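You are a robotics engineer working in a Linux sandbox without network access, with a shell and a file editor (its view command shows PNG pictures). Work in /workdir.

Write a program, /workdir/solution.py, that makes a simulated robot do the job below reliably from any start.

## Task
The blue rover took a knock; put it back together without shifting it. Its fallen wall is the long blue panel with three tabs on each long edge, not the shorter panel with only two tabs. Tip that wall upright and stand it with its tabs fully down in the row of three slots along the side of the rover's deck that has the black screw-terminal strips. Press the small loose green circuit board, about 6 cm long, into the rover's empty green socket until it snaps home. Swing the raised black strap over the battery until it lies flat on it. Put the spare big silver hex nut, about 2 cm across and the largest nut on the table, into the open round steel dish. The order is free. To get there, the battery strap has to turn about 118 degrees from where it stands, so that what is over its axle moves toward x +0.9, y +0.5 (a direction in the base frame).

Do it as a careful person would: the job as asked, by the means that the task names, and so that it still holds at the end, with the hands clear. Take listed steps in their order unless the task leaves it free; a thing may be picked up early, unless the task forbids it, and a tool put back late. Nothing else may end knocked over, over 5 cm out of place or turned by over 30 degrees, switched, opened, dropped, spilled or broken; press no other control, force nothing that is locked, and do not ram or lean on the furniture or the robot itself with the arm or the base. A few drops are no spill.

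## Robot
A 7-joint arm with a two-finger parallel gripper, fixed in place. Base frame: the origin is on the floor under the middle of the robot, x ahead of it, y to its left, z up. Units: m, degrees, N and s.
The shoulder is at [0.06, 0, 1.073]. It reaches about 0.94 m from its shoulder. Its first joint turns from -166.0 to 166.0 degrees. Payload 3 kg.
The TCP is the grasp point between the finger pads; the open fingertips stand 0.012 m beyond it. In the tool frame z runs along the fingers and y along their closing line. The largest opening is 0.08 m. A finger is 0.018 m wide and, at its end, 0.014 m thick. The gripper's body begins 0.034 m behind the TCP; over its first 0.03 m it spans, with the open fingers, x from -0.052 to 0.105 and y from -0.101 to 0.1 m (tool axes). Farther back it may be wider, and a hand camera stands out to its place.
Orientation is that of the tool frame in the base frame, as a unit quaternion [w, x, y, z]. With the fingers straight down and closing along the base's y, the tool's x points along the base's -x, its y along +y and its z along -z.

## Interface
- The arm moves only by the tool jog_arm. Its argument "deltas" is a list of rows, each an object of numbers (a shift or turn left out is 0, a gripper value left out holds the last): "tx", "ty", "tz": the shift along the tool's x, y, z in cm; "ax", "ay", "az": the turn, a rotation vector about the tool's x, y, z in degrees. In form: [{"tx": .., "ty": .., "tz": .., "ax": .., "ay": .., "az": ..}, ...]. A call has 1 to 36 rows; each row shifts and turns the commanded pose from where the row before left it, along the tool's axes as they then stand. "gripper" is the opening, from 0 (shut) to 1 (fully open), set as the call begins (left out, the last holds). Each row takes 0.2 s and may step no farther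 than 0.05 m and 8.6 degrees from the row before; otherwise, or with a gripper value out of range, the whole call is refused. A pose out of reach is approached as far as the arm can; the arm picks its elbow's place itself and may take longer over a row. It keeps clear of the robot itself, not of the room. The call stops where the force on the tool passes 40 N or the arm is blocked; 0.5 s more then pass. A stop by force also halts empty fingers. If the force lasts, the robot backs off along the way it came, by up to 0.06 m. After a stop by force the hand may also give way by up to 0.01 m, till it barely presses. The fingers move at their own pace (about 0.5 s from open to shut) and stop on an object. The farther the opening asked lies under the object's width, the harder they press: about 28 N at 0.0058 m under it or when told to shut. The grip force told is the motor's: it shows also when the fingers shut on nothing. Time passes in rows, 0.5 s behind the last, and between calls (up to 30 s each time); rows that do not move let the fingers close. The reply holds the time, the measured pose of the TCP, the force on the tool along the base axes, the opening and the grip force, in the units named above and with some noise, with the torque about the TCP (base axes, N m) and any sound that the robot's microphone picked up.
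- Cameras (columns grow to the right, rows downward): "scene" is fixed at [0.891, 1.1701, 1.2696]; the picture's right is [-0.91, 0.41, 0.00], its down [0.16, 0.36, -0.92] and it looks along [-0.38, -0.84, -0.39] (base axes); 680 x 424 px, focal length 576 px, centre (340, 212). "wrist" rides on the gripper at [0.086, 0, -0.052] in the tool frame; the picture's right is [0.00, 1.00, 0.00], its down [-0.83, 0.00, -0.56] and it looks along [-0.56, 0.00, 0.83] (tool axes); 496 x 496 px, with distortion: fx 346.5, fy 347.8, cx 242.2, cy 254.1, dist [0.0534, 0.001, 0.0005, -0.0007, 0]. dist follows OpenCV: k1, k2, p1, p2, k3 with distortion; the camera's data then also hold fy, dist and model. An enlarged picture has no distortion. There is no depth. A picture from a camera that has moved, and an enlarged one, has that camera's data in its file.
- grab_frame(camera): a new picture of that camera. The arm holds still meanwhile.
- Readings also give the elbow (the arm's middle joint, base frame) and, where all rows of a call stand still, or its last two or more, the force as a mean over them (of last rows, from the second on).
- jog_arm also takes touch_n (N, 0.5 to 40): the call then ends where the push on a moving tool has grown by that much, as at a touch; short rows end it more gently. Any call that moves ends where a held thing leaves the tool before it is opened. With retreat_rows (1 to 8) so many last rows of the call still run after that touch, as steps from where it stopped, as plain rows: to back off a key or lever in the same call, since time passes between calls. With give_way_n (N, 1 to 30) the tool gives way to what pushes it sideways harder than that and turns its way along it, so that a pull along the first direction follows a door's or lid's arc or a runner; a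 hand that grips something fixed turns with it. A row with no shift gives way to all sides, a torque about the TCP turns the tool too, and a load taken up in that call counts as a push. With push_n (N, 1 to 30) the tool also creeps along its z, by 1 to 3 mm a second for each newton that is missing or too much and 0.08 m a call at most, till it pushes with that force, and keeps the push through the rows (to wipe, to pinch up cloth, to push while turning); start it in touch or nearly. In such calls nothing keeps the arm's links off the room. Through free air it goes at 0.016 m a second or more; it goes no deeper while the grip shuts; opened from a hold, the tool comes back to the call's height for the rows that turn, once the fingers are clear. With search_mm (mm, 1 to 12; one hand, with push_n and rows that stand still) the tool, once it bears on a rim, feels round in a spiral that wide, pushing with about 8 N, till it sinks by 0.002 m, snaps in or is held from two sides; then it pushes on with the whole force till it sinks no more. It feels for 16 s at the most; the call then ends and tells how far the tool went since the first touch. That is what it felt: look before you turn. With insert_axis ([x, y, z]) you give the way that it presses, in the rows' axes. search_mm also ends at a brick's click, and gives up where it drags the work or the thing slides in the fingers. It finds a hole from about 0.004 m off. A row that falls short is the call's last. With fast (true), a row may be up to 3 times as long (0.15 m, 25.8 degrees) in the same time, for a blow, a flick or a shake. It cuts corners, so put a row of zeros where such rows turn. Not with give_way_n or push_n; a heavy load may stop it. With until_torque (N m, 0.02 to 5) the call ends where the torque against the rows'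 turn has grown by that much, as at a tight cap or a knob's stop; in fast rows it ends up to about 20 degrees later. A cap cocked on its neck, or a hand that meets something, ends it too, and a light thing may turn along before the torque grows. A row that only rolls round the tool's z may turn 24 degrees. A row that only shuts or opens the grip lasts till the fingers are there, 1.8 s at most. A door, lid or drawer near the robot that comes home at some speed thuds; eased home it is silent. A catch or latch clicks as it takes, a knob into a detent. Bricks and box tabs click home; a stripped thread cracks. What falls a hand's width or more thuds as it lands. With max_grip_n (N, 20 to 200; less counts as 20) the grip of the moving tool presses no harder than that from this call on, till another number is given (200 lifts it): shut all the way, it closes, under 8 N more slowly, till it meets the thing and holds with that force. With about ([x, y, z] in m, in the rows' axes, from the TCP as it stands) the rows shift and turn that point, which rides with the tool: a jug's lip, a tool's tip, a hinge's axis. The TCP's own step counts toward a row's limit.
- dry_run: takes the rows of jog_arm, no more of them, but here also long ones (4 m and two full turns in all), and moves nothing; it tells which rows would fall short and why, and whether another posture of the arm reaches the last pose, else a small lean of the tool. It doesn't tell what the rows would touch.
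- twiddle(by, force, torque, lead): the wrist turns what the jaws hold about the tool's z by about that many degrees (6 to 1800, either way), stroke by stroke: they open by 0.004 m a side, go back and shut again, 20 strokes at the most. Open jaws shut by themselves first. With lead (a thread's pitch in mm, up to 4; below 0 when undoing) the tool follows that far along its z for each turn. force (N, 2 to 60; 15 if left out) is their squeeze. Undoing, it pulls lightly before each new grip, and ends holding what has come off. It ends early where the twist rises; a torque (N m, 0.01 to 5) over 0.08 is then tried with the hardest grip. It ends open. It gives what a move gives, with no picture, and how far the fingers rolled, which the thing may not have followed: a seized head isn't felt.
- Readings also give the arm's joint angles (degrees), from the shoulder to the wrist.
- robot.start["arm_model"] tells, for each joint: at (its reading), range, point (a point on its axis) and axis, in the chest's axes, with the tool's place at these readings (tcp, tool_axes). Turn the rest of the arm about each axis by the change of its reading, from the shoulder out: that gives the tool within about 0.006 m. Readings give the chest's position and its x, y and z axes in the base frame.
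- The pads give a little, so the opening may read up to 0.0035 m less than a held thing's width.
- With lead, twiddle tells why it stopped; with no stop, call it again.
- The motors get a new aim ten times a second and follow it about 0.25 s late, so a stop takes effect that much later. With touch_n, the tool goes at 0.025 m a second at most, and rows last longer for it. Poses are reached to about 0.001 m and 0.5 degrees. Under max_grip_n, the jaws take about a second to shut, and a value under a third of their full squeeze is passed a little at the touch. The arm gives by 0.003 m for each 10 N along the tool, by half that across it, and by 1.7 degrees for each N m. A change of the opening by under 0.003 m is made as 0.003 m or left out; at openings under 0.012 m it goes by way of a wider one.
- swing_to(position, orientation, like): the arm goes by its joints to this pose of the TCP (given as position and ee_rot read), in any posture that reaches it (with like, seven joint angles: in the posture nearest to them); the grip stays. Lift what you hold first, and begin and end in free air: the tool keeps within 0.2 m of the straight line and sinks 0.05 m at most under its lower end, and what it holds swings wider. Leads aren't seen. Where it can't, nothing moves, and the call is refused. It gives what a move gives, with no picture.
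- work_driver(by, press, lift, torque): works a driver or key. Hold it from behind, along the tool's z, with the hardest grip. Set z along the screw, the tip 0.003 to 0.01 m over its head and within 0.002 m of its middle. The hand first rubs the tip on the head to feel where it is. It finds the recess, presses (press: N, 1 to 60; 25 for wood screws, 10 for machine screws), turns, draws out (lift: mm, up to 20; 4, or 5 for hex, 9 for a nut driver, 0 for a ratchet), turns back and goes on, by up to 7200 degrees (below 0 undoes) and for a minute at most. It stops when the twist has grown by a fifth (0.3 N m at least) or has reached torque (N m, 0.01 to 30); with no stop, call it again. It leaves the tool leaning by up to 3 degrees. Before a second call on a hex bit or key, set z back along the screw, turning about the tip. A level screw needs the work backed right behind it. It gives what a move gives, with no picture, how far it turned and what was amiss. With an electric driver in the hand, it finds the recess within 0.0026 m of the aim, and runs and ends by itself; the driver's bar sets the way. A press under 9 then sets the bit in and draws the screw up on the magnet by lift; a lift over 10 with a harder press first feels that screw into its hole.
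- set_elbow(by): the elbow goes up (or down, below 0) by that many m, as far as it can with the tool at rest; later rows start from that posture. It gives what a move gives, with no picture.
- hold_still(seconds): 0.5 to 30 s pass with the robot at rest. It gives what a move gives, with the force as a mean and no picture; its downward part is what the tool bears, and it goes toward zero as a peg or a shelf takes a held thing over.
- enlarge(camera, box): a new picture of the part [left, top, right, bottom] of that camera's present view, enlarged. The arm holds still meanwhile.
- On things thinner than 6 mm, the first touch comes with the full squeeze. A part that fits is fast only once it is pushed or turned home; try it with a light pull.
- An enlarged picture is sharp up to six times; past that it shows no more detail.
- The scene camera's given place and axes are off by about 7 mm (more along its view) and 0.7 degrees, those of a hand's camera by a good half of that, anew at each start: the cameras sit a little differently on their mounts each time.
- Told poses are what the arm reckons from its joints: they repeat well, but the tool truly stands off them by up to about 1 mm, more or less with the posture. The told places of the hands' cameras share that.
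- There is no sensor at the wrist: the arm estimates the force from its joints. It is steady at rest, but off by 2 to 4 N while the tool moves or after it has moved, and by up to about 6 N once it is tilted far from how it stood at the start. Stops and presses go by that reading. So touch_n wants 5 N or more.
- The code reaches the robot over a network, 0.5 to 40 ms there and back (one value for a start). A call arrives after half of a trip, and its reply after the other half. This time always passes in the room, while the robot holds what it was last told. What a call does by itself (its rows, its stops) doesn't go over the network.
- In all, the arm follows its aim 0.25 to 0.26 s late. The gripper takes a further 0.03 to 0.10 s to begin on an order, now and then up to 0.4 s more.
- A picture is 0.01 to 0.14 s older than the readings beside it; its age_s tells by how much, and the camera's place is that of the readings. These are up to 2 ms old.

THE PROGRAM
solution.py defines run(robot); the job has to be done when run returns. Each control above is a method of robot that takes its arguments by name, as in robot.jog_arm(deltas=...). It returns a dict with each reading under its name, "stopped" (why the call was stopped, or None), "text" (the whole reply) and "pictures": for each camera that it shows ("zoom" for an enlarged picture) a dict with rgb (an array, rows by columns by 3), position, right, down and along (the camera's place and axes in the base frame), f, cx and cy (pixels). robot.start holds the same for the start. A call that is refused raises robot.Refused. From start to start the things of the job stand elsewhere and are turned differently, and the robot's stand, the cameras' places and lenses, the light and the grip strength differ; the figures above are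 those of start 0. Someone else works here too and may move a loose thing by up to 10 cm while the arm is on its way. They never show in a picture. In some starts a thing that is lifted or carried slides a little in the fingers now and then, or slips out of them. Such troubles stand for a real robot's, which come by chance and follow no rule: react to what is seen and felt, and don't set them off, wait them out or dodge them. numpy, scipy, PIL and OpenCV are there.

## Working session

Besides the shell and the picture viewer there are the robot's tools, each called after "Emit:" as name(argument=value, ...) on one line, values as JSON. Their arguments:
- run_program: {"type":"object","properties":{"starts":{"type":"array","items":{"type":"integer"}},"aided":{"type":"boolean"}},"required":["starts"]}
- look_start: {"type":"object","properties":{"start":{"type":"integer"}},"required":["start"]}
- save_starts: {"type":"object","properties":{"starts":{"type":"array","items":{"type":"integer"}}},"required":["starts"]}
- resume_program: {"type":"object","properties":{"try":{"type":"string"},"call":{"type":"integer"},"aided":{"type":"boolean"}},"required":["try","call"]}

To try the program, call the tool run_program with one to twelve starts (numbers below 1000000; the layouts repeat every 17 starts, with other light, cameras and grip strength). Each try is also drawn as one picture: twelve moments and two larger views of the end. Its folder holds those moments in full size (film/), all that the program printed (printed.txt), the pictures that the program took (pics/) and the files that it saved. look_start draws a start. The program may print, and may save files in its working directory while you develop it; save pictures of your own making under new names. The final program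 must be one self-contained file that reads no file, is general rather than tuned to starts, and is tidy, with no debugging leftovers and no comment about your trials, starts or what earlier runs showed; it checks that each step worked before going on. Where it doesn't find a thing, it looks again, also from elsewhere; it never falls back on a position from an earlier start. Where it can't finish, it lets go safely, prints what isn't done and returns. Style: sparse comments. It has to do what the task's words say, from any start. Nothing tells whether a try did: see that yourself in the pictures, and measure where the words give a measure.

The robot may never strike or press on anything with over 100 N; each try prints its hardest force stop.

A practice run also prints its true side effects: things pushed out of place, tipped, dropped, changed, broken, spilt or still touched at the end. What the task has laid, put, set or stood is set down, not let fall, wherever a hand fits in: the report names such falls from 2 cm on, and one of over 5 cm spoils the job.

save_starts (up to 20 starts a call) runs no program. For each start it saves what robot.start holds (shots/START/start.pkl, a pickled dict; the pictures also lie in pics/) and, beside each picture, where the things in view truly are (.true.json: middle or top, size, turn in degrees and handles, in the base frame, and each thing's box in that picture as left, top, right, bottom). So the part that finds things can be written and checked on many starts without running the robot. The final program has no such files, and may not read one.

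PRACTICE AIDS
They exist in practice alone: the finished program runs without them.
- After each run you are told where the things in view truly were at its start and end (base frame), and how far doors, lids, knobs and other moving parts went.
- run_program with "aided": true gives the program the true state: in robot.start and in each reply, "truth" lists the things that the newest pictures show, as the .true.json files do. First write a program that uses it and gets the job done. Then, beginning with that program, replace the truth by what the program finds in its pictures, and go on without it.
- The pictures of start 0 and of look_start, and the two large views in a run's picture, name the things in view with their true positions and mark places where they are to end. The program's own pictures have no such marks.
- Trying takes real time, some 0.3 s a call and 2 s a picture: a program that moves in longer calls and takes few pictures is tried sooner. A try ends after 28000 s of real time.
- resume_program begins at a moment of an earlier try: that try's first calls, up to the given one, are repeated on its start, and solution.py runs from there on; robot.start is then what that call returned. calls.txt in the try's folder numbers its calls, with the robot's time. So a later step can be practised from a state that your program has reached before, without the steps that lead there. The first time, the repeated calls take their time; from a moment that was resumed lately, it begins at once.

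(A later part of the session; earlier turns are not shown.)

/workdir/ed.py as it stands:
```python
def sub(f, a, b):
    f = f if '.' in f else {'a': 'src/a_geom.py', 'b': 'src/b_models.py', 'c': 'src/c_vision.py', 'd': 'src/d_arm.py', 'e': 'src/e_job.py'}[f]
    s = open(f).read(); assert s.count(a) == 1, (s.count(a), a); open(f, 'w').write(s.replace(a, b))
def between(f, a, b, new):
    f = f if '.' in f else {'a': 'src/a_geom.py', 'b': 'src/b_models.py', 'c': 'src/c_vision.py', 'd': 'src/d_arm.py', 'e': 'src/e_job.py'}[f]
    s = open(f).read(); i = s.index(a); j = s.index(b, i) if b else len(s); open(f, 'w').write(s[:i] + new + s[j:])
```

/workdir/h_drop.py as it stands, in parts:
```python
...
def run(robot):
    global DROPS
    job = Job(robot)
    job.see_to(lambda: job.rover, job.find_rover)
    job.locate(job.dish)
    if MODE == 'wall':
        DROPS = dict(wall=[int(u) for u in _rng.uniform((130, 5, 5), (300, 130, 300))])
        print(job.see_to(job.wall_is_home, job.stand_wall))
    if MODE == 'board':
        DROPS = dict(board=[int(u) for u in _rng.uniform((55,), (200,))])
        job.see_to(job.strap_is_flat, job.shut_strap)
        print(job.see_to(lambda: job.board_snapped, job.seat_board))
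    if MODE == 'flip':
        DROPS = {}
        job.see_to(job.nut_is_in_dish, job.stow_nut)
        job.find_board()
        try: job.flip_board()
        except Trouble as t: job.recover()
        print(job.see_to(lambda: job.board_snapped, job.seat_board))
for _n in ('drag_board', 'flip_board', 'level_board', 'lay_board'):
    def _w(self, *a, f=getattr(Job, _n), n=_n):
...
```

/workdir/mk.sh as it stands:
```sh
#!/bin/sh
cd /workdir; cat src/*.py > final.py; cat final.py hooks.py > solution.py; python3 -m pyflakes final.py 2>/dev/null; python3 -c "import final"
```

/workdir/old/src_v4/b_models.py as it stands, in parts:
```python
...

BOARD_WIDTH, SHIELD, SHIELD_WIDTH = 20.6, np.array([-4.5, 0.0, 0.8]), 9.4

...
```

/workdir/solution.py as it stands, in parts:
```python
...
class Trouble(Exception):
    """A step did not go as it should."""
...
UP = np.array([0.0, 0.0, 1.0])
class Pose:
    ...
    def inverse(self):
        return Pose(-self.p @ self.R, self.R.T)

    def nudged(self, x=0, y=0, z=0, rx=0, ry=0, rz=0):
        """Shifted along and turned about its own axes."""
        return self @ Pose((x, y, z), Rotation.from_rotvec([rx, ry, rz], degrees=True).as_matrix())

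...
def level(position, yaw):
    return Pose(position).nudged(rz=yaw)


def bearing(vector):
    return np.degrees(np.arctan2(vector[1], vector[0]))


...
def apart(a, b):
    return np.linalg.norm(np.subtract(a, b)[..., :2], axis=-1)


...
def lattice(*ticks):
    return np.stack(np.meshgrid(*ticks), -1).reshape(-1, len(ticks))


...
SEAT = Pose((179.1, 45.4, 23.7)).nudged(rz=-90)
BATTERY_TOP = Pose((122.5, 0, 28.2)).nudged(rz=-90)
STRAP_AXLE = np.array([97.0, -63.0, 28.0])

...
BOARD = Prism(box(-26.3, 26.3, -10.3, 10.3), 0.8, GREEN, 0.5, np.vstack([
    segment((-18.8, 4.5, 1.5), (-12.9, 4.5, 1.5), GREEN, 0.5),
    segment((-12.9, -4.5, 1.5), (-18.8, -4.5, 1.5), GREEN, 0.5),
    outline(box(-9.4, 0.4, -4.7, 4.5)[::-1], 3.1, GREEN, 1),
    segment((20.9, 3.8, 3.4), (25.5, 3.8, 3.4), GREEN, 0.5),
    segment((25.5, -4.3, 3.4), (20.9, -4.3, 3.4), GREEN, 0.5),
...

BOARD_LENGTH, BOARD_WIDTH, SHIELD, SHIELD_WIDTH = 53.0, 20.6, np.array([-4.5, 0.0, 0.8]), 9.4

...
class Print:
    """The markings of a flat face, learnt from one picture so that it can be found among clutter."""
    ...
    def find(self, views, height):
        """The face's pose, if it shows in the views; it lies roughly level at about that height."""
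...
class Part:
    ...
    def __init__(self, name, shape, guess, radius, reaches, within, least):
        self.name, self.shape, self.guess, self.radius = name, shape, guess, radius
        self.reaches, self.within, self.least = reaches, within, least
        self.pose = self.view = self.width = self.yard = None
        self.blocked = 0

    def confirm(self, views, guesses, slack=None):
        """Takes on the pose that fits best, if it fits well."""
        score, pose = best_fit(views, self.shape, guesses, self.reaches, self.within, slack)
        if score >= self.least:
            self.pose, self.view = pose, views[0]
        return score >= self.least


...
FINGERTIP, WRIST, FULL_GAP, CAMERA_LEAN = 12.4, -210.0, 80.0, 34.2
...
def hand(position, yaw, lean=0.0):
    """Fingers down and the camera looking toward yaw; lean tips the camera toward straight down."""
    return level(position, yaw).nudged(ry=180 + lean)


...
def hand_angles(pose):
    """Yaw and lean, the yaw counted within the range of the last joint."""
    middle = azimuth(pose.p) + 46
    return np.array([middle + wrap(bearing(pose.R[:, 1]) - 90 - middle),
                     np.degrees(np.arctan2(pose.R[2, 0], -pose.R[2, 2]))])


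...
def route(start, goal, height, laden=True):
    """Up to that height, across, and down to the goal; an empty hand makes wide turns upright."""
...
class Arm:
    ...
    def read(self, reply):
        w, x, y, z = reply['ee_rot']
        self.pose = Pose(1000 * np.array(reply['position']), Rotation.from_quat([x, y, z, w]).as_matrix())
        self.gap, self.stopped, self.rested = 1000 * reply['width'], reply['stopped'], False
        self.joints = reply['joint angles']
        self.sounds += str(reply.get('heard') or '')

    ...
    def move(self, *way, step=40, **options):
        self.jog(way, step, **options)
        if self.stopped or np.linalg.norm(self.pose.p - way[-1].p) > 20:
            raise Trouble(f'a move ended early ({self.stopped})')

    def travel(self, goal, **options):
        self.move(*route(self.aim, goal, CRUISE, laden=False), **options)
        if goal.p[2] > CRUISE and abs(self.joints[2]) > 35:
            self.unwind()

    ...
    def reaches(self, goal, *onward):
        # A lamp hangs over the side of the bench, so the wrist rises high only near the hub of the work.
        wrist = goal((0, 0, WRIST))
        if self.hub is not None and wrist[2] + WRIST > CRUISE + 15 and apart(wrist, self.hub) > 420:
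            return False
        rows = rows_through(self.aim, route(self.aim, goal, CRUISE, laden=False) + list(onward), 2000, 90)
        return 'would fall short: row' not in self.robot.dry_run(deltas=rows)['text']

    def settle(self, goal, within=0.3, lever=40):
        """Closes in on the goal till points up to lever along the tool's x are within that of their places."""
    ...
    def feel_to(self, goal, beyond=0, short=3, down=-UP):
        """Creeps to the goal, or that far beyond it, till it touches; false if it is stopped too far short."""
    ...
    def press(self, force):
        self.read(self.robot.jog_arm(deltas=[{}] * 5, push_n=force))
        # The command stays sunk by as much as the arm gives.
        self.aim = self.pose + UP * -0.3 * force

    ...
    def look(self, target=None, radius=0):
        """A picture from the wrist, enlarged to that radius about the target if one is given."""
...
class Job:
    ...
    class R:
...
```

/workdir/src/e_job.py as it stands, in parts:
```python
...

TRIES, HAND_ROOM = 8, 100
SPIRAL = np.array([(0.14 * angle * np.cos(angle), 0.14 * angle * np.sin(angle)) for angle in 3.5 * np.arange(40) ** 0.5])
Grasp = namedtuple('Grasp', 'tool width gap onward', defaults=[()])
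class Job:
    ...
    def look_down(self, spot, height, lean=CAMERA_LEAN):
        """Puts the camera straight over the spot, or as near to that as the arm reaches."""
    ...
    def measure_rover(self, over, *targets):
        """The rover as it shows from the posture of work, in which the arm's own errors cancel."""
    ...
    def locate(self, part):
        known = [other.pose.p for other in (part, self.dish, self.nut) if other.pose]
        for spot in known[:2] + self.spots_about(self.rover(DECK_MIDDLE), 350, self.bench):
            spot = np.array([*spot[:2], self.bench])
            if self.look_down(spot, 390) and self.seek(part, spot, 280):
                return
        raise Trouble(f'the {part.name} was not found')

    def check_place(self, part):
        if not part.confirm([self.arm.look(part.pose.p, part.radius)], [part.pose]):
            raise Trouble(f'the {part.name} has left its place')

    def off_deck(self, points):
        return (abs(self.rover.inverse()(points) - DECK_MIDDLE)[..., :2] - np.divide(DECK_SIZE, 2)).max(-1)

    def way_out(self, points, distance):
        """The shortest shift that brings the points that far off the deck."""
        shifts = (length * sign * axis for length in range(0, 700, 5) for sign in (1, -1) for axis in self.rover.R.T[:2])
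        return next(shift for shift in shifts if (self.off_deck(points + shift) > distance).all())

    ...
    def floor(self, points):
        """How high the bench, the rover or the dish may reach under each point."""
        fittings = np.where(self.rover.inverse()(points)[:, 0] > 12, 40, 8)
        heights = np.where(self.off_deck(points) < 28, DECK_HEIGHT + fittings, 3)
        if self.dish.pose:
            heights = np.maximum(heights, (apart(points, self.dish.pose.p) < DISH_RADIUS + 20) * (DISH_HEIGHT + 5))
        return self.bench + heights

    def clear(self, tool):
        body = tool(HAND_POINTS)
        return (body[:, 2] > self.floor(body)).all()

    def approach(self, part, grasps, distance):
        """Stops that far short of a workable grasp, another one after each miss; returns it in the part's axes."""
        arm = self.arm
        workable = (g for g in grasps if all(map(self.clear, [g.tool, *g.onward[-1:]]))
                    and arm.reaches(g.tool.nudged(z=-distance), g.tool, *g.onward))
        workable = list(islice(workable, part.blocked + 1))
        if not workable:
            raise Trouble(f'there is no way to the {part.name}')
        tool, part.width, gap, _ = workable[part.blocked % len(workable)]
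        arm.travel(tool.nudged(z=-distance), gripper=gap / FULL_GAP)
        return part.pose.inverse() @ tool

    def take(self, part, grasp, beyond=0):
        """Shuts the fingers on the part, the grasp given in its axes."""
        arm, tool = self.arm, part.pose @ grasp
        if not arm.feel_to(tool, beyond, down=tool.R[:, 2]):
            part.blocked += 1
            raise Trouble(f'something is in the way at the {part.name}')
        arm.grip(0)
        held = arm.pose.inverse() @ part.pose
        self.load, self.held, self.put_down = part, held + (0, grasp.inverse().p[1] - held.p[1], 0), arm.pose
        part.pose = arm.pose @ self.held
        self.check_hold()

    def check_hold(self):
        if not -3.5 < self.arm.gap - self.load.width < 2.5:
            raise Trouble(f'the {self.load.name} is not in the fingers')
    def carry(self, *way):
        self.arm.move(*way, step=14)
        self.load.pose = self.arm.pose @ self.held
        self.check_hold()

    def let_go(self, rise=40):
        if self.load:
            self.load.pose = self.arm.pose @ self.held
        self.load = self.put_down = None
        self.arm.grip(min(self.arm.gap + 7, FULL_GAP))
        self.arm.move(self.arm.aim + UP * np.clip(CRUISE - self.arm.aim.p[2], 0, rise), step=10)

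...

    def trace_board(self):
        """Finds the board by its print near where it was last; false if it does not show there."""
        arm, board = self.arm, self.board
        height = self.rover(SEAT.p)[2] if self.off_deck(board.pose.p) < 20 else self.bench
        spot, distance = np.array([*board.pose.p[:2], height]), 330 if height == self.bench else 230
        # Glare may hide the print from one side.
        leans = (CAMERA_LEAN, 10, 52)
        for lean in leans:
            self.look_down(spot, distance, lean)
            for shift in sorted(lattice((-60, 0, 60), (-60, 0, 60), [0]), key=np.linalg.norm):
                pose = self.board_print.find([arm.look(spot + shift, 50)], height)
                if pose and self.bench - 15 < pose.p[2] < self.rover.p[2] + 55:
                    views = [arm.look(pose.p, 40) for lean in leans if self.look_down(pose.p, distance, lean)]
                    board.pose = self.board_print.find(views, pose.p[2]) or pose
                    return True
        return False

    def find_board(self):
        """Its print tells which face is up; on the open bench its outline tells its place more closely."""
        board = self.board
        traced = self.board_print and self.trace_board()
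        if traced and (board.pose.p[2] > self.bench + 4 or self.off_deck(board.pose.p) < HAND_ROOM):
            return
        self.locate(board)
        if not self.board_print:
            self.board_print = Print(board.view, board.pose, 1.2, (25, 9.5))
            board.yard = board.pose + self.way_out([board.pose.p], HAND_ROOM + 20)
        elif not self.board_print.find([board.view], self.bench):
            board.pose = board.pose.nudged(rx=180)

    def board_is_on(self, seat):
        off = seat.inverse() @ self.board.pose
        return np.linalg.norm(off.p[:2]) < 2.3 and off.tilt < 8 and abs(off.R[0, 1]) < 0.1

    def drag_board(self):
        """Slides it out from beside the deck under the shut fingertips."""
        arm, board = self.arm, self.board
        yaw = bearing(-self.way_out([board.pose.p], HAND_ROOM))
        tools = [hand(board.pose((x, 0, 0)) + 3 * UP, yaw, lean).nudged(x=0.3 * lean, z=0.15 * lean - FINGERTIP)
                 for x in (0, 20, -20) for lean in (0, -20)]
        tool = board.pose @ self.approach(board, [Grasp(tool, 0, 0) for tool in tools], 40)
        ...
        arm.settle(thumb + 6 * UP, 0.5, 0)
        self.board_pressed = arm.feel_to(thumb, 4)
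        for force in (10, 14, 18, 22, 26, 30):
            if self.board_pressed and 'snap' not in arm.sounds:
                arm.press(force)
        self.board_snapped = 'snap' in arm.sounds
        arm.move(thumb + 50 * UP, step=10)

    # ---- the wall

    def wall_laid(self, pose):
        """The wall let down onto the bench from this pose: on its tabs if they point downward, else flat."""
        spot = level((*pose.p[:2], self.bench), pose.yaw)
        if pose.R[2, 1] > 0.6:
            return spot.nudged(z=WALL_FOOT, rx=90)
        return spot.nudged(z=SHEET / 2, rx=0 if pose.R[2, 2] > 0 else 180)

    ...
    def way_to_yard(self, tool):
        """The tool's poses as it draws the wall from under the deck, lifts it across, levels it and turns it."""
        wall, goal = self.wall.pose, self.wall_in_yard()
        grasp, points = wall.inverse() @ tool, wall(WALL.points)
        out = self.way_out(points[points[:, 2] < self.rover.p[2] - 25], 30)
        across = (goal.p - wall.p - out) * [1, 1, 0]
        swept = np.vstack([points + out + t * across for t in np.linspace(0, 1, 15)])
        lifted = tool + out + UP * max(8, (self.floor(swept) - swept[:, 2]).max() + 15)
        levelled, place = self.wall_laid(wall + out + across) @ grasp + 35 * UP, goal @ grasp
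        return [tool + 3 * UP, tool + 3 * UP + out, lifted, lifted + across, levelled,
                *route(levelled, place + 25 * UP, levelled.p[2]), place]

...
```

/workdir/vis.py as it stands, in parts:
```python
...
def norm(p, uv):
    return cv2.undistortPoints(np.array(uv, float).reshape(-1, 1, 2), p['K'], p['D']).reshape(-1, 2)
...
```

View /workdir/v/m.png

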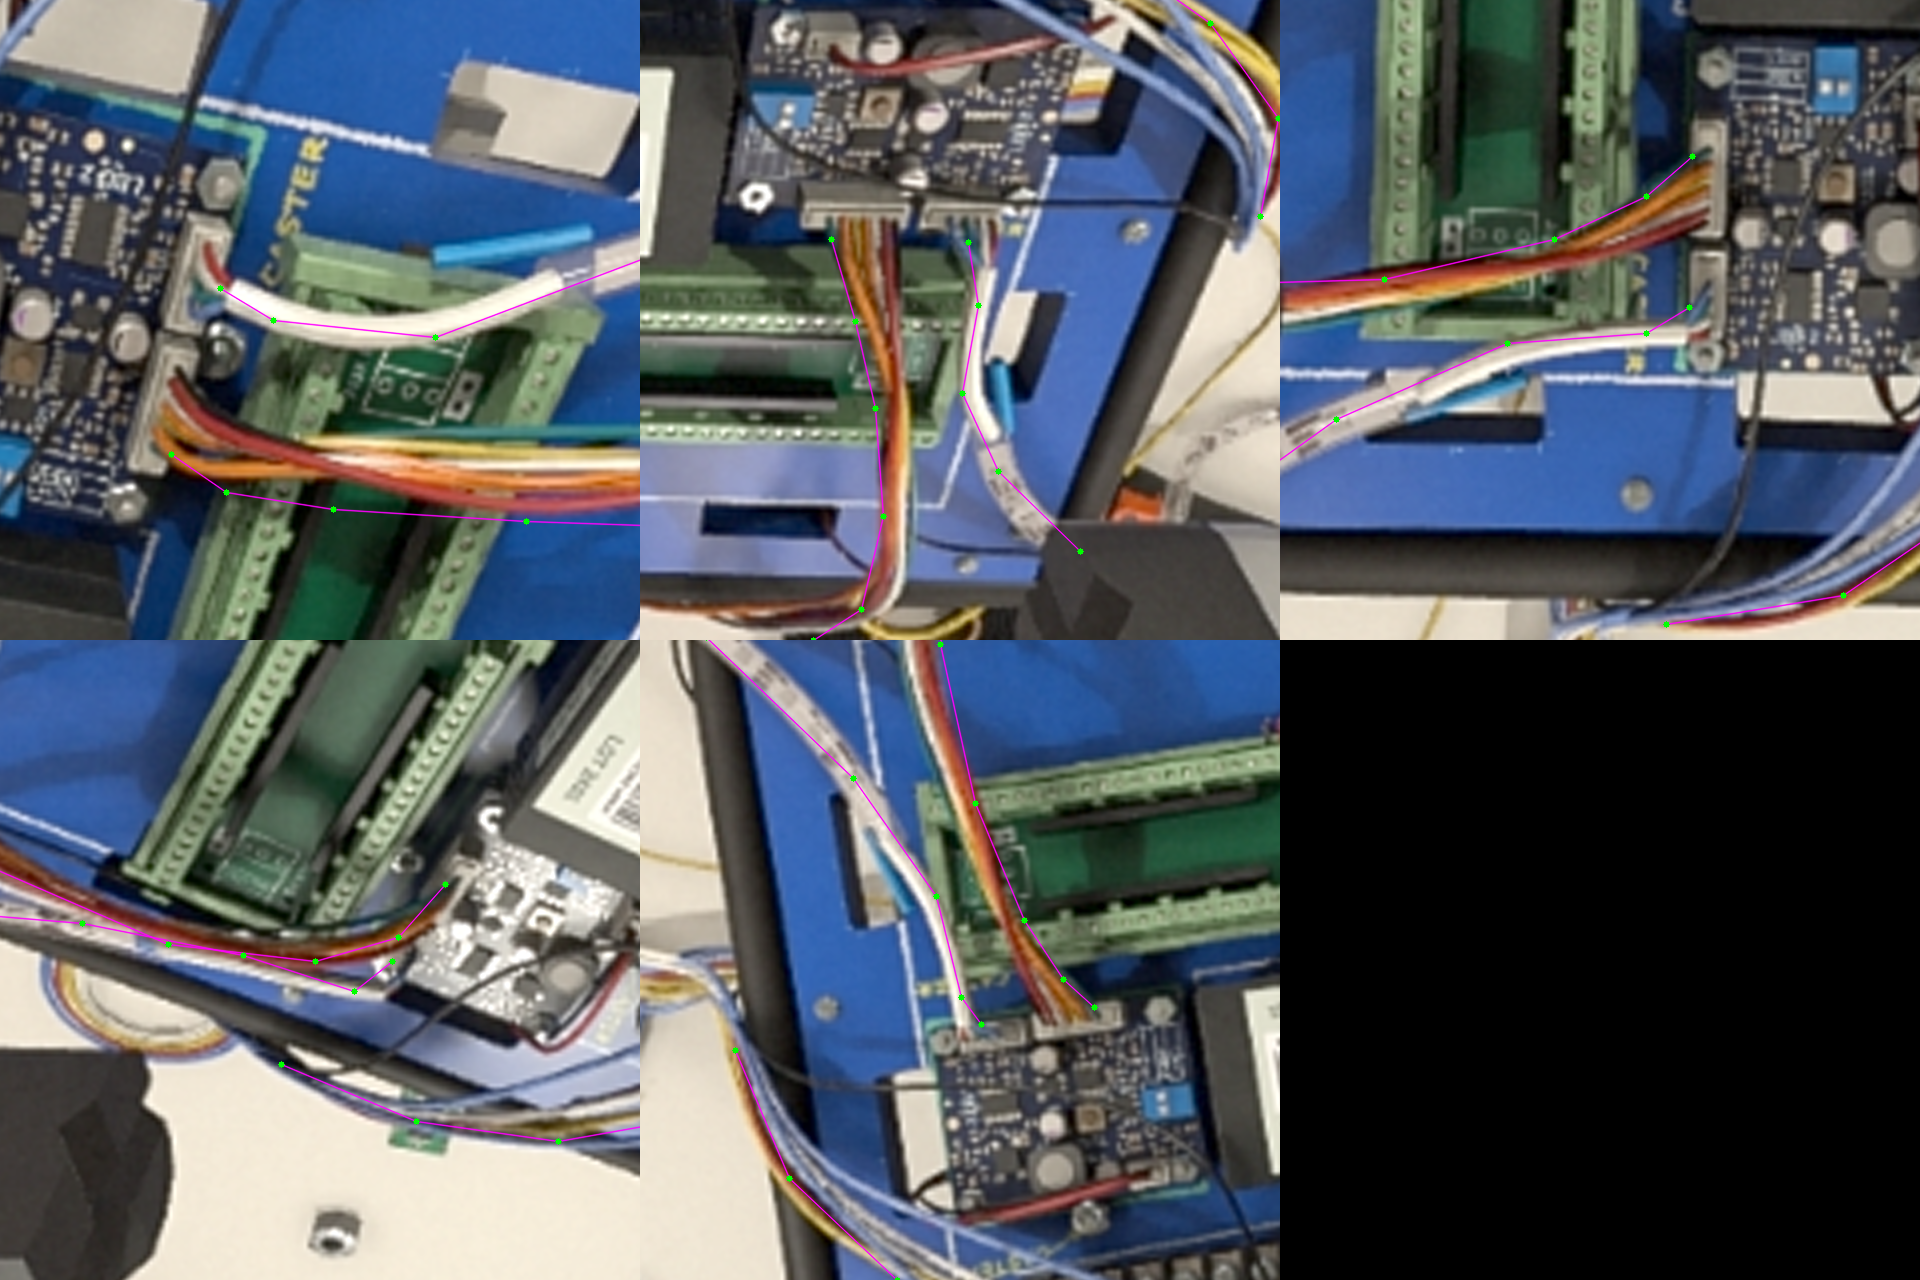

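```bash
cd /workdir; cat > t.py <<'E'
from ed import *
between('e', "    def trace_board(self):", "    # ---- the wall", '''    def trace_board(self):
        """Finds the board by its print near where it was last; false if it does not show there."""
        arm, board, eye = self.arm, self.board, self.rover.p[2] + 255
        height = self.rover(SEAT.p)[2] if self.off_deck(board.pose.p) < 20 else self.bench
        # Glare may hide the print from one side.
        spot, leans = np.array([*board.pose.p[:2], height]), (CAMERA_LEAN, 10, 52)
        for lean in leans:
            self.look_down(spot, eye - height, lean)
            for shift in sorted(lattice((-60, 0, 60), (-60, 0, 60), [0]), key=np.linalg.norm):
                pose = self.board_print.find([arm.look(spot + shift, 50)], height)
                if pose and self.bench - 15 < pose.p[2] < self.rover.p[2] + 55:
                    views = [arm.look(pose.p, 40) for lean in leans if self.look_down(pose.p, eye - pose.p[2], lean)]
                    board.pose = self.board_print.find(views, pose.p[2]) or pose
                    return True
        return False

    def find_board(self):
        """Its print tells which face is up; on the bench its outline tells its place more closely."""
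        board = self.board
        if self.board_print and self.trace_board():
            if board.pose.p[2] < self.bench + 4:
                spot = np.array([*board.pose.p[:2], self.bench + BOARD.half])
                board.confirm([self.arm.look(spot, board.radius)], [level(spot, board.pose.yaw)])
            return
        self.locate(board)
        if not self.board_print:
            self.board_print = Print(board.view, board.pose, 1.2, (25, 9.5))
            board.yard = board.pose + self.way_out([board.pose.p], HAND_ROOM + 15)
        elif not self.board_print.find([board.view], self.bench):
            board.pose = board.pose.nudged(rx=180)

    def board_is_on(self, seat):
        off = seat.inverse() @ self.board.pose
        return np.linalg.norm(off.p[:2]) < 2.3 and off.tilt < 8 and abs(off.R[0, 1]) < 0.1

    def board_grasps(self):
        """Across it on the bench; elsewhere by its shield, which takes no room beside it."""
        pose = self.board.pose
        if pose.p[2] < self.bench + 4:
            spot = (*pose.p[:2], self.bench + FINGERTIP)
            return [Grasp(hand(spot, pose.yaw + turn), BOARD_WIDTH, 31) for turn in (0, 180)]
        return [Grasp(pose @ hand(SHIELD + FINGERTIP * UP, turn), SHIELD_WIDTH, 16) for turn in (90, -90, 0, 180)]

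    def drag_board(self):
        """Slides it out from beside the deck under the shut fingertips."""
        arm, board = self.arm, self.board
        yaw = bearing(-self.way_out([board.pose.p], HAND_ROOM))
        tools = [hand(board.pose((x, 0, 0)) + 3 * UP, yaw, lean).nudged(x=0.3 * lean, z=0.15 * lean - FINGERTIP)
                 for x in (0, 20, -20) for lean in (0, -20)]
        tool = board.pose @ self.approach(board, [Grasp(tool, 0, 0) for tool in tools], 40)
        if not arm.feel_to(tool, 6, 6):
            board.blocked += 1
            raise Trouble('something is in the way at the board')
        shift = (board.yard.p - board.pose.p) * [1, 1, 0]
        arm.press(8)
        arm.move(hand(arm.pose.p + shift, yaw) + (arm.aim.p - arm.pose.p), step=4, push_n=8)
        board.pose += shift
        arm.move(arm.aim + 40 * UP, step=10)

    def flip_board(self):
        """Takes it by one end, swings the other through under the fingers and lays it over on that."""
        arm, board = self.arm, self.board
        spot, foot = level((*board.pose.p[:2], self.bench), board.pose.yaw), level(board.yard.p, self.rover.yaw + 180)
        arc = [foot.nudged(ry=angle) @ hand((0, 0, 43), 0, 80 - 1.7 * angle).nudged(z=-FINGERTIP)
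               for angle in range(6, 80, 8)]

        def way(tool):
            return [*route(tool, foot @ hand((0, 0, 70), 0), foot.p[2] + 70), arc[0] + 20 * UP]

        tools = [spot.nudged(rz=turn) @ hand((-19, 0, 0), 0, -20).nudged(z=-FINGERTIP - 3) for turn in (0, 180)]
        self.take(board, self.approach(board, [Grasp(tool, BOARD_WIDTH, 31, way(tool) + arc) for tool in tools], 45))
        self.put_down = None
        self.carry(*way(arm.aim))
        arm.move(*arc, step=4)
        self.let_go()

    def lay_board(self, seat):
        arm, board = self.arm, self.board
        grasp = self.approach(board, self.board_grasps(), 55)
        if board.width == BOARD_WIDTH:
            self.check_place(board)
        elif arm.feel_to(board.pose @ grasp.nudged(z=-8), down=-board.pose.R[:, 2]):
            arm.settle(board.pose @ grasp.nudged(z=-8), 0.5, 0)
        self.take(board, grasp, 3.5)
        place = seat @ self.held.inverse()
        place = hand(place.p, hand_angles(place)[0])
        # Wires arch over one end of the socket.
        height = place.p[2] + (30 if apart(arm.pose.p, place.p) > 12 else 4)
        self.carry(*route(arm.aim + 4 * UP, place + 6 * UP + 3 * seat.R[:, 0], height))
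        arm.settle(place + 6 * UP, 0.35, 25)
        self.check_hold()
        arm.feel_to(place, 3)
        self.let_go(25)
        if not (self.trace_board() and self.board_is_on(seat)):
            raise Trouble('the board lies beside its seat')

    def seat_board(self):
        arm, board = self.arm, self.board
        arm.sounds = ''
        seat = self.measure_rover(SEAT.p + 65 * UP, SEAT.p) @ SEAT
        thumb = hand(seat.p + UP * (FINGERTIP + 2.5), hand_angles(arm.aim)[0])
        self.find_board()
        upturned = board.pose.R[2, 2] < 0
        if board.pose.p[2] < self.bench + 30 and self.off_deck(board.pose.p) < HAND_ROOM:
            if upturned or not all(self.clear(grasp.tool) for grasp in self.board_grasps()[:2]):
                return self.drag_board()
        if upturned:
            return self.flip_board()
        if self.board_pressed or not self.board_is_on(seat):
            self.board_pressed = False
            self.lay_board(seat)
        arm.travel(thumb + 20 * UP, gripper=0.0)
        arm.settle(thumb + 6 * UP, 0.5, 0)
        self.board_pressed = arm.feel_to(thumb, 4)
        for force in (10, 14, 18, 22, 26, 30):
            if self.board_pressed and 'snap' not in arm.sounds:
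                arm.press(force)
        self.board_snapped = 'snap' in arm.sounds
        arm.move(thumb + 50 * UP, step=10)

''')
sub('e', "if upturned or not all(self.clear(grasp.tool) for grasp in self.board_grasps()[:2]):", "if upturned or not any(self.clear(g.tool) and arm.reaches(g.tool) for g in self.board_grasps()):")
sub('e', "TRIES, HAND_ROOM = 8, 100", "TRIES, HAND_ROOM = 8, 132")
sub('b', "BOARD_LENGTH, BOARD_WIDTH, SHIELD, SHIELD_WIDTH = 53.0, 20.6, np", "BOARD_WIDTH, SHIELD, SHIELD_WIDTH = 20.6, np")
sub('b', "BATTERY_TOP = Pose((122.5, 0, 28.2)).nudged(rz=-90)\n", "")
sub('e', "[:, 0] > 12, 40, 8)", "[:, 0] > 12, 32, 8)")
sub('e', ".max() + 15)", ".max() + 18)")
sub('e', """        arm, tool = self.arm, part.pose @ grasp
        if not arm.feel_to(tool, beyond, down=tool.R[:, 2]):
            part.blocked += 1
            raise""", """        arm, tool = self.arm, part.pose @ grasp
        part.misses += 1
        if not arm.feel_to(tool, beyond, down=tool.R[:, 2]):
            raise""")
sub('e', """        part.pose = arm.pose @ self.held
        self.check_hold()

    def check_hold""", """        part.pose = arm.pose @ self.held
        self.check_hold()
        part.misses = 0

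    def check_hold""")
s=open('src/e_job.py').read().replace('.blocked','.misses'); open('src/e_job.py','w').write(s)
sub('c','self.blocked = 0','self.misses = 0')
E
python3 t.py; sed -i "s/, 'level_board'//; s/job.see_to(job.strap_is_flat, job.shut_strap)/job.see_to(job.strap_is_flat, job.shut_strap); job.see_to(job.nut_is_in_dish, job.stow_nut)/; s/(55,), (200,)/(55,), (185,)/" h_drop.py; echo "TRIES = 5" >> h_drop.py; ./mk.sh; cat h_drop.py >> solution.py; echo "MODE='board'" >> solution.py
```

```text
(no output)
```

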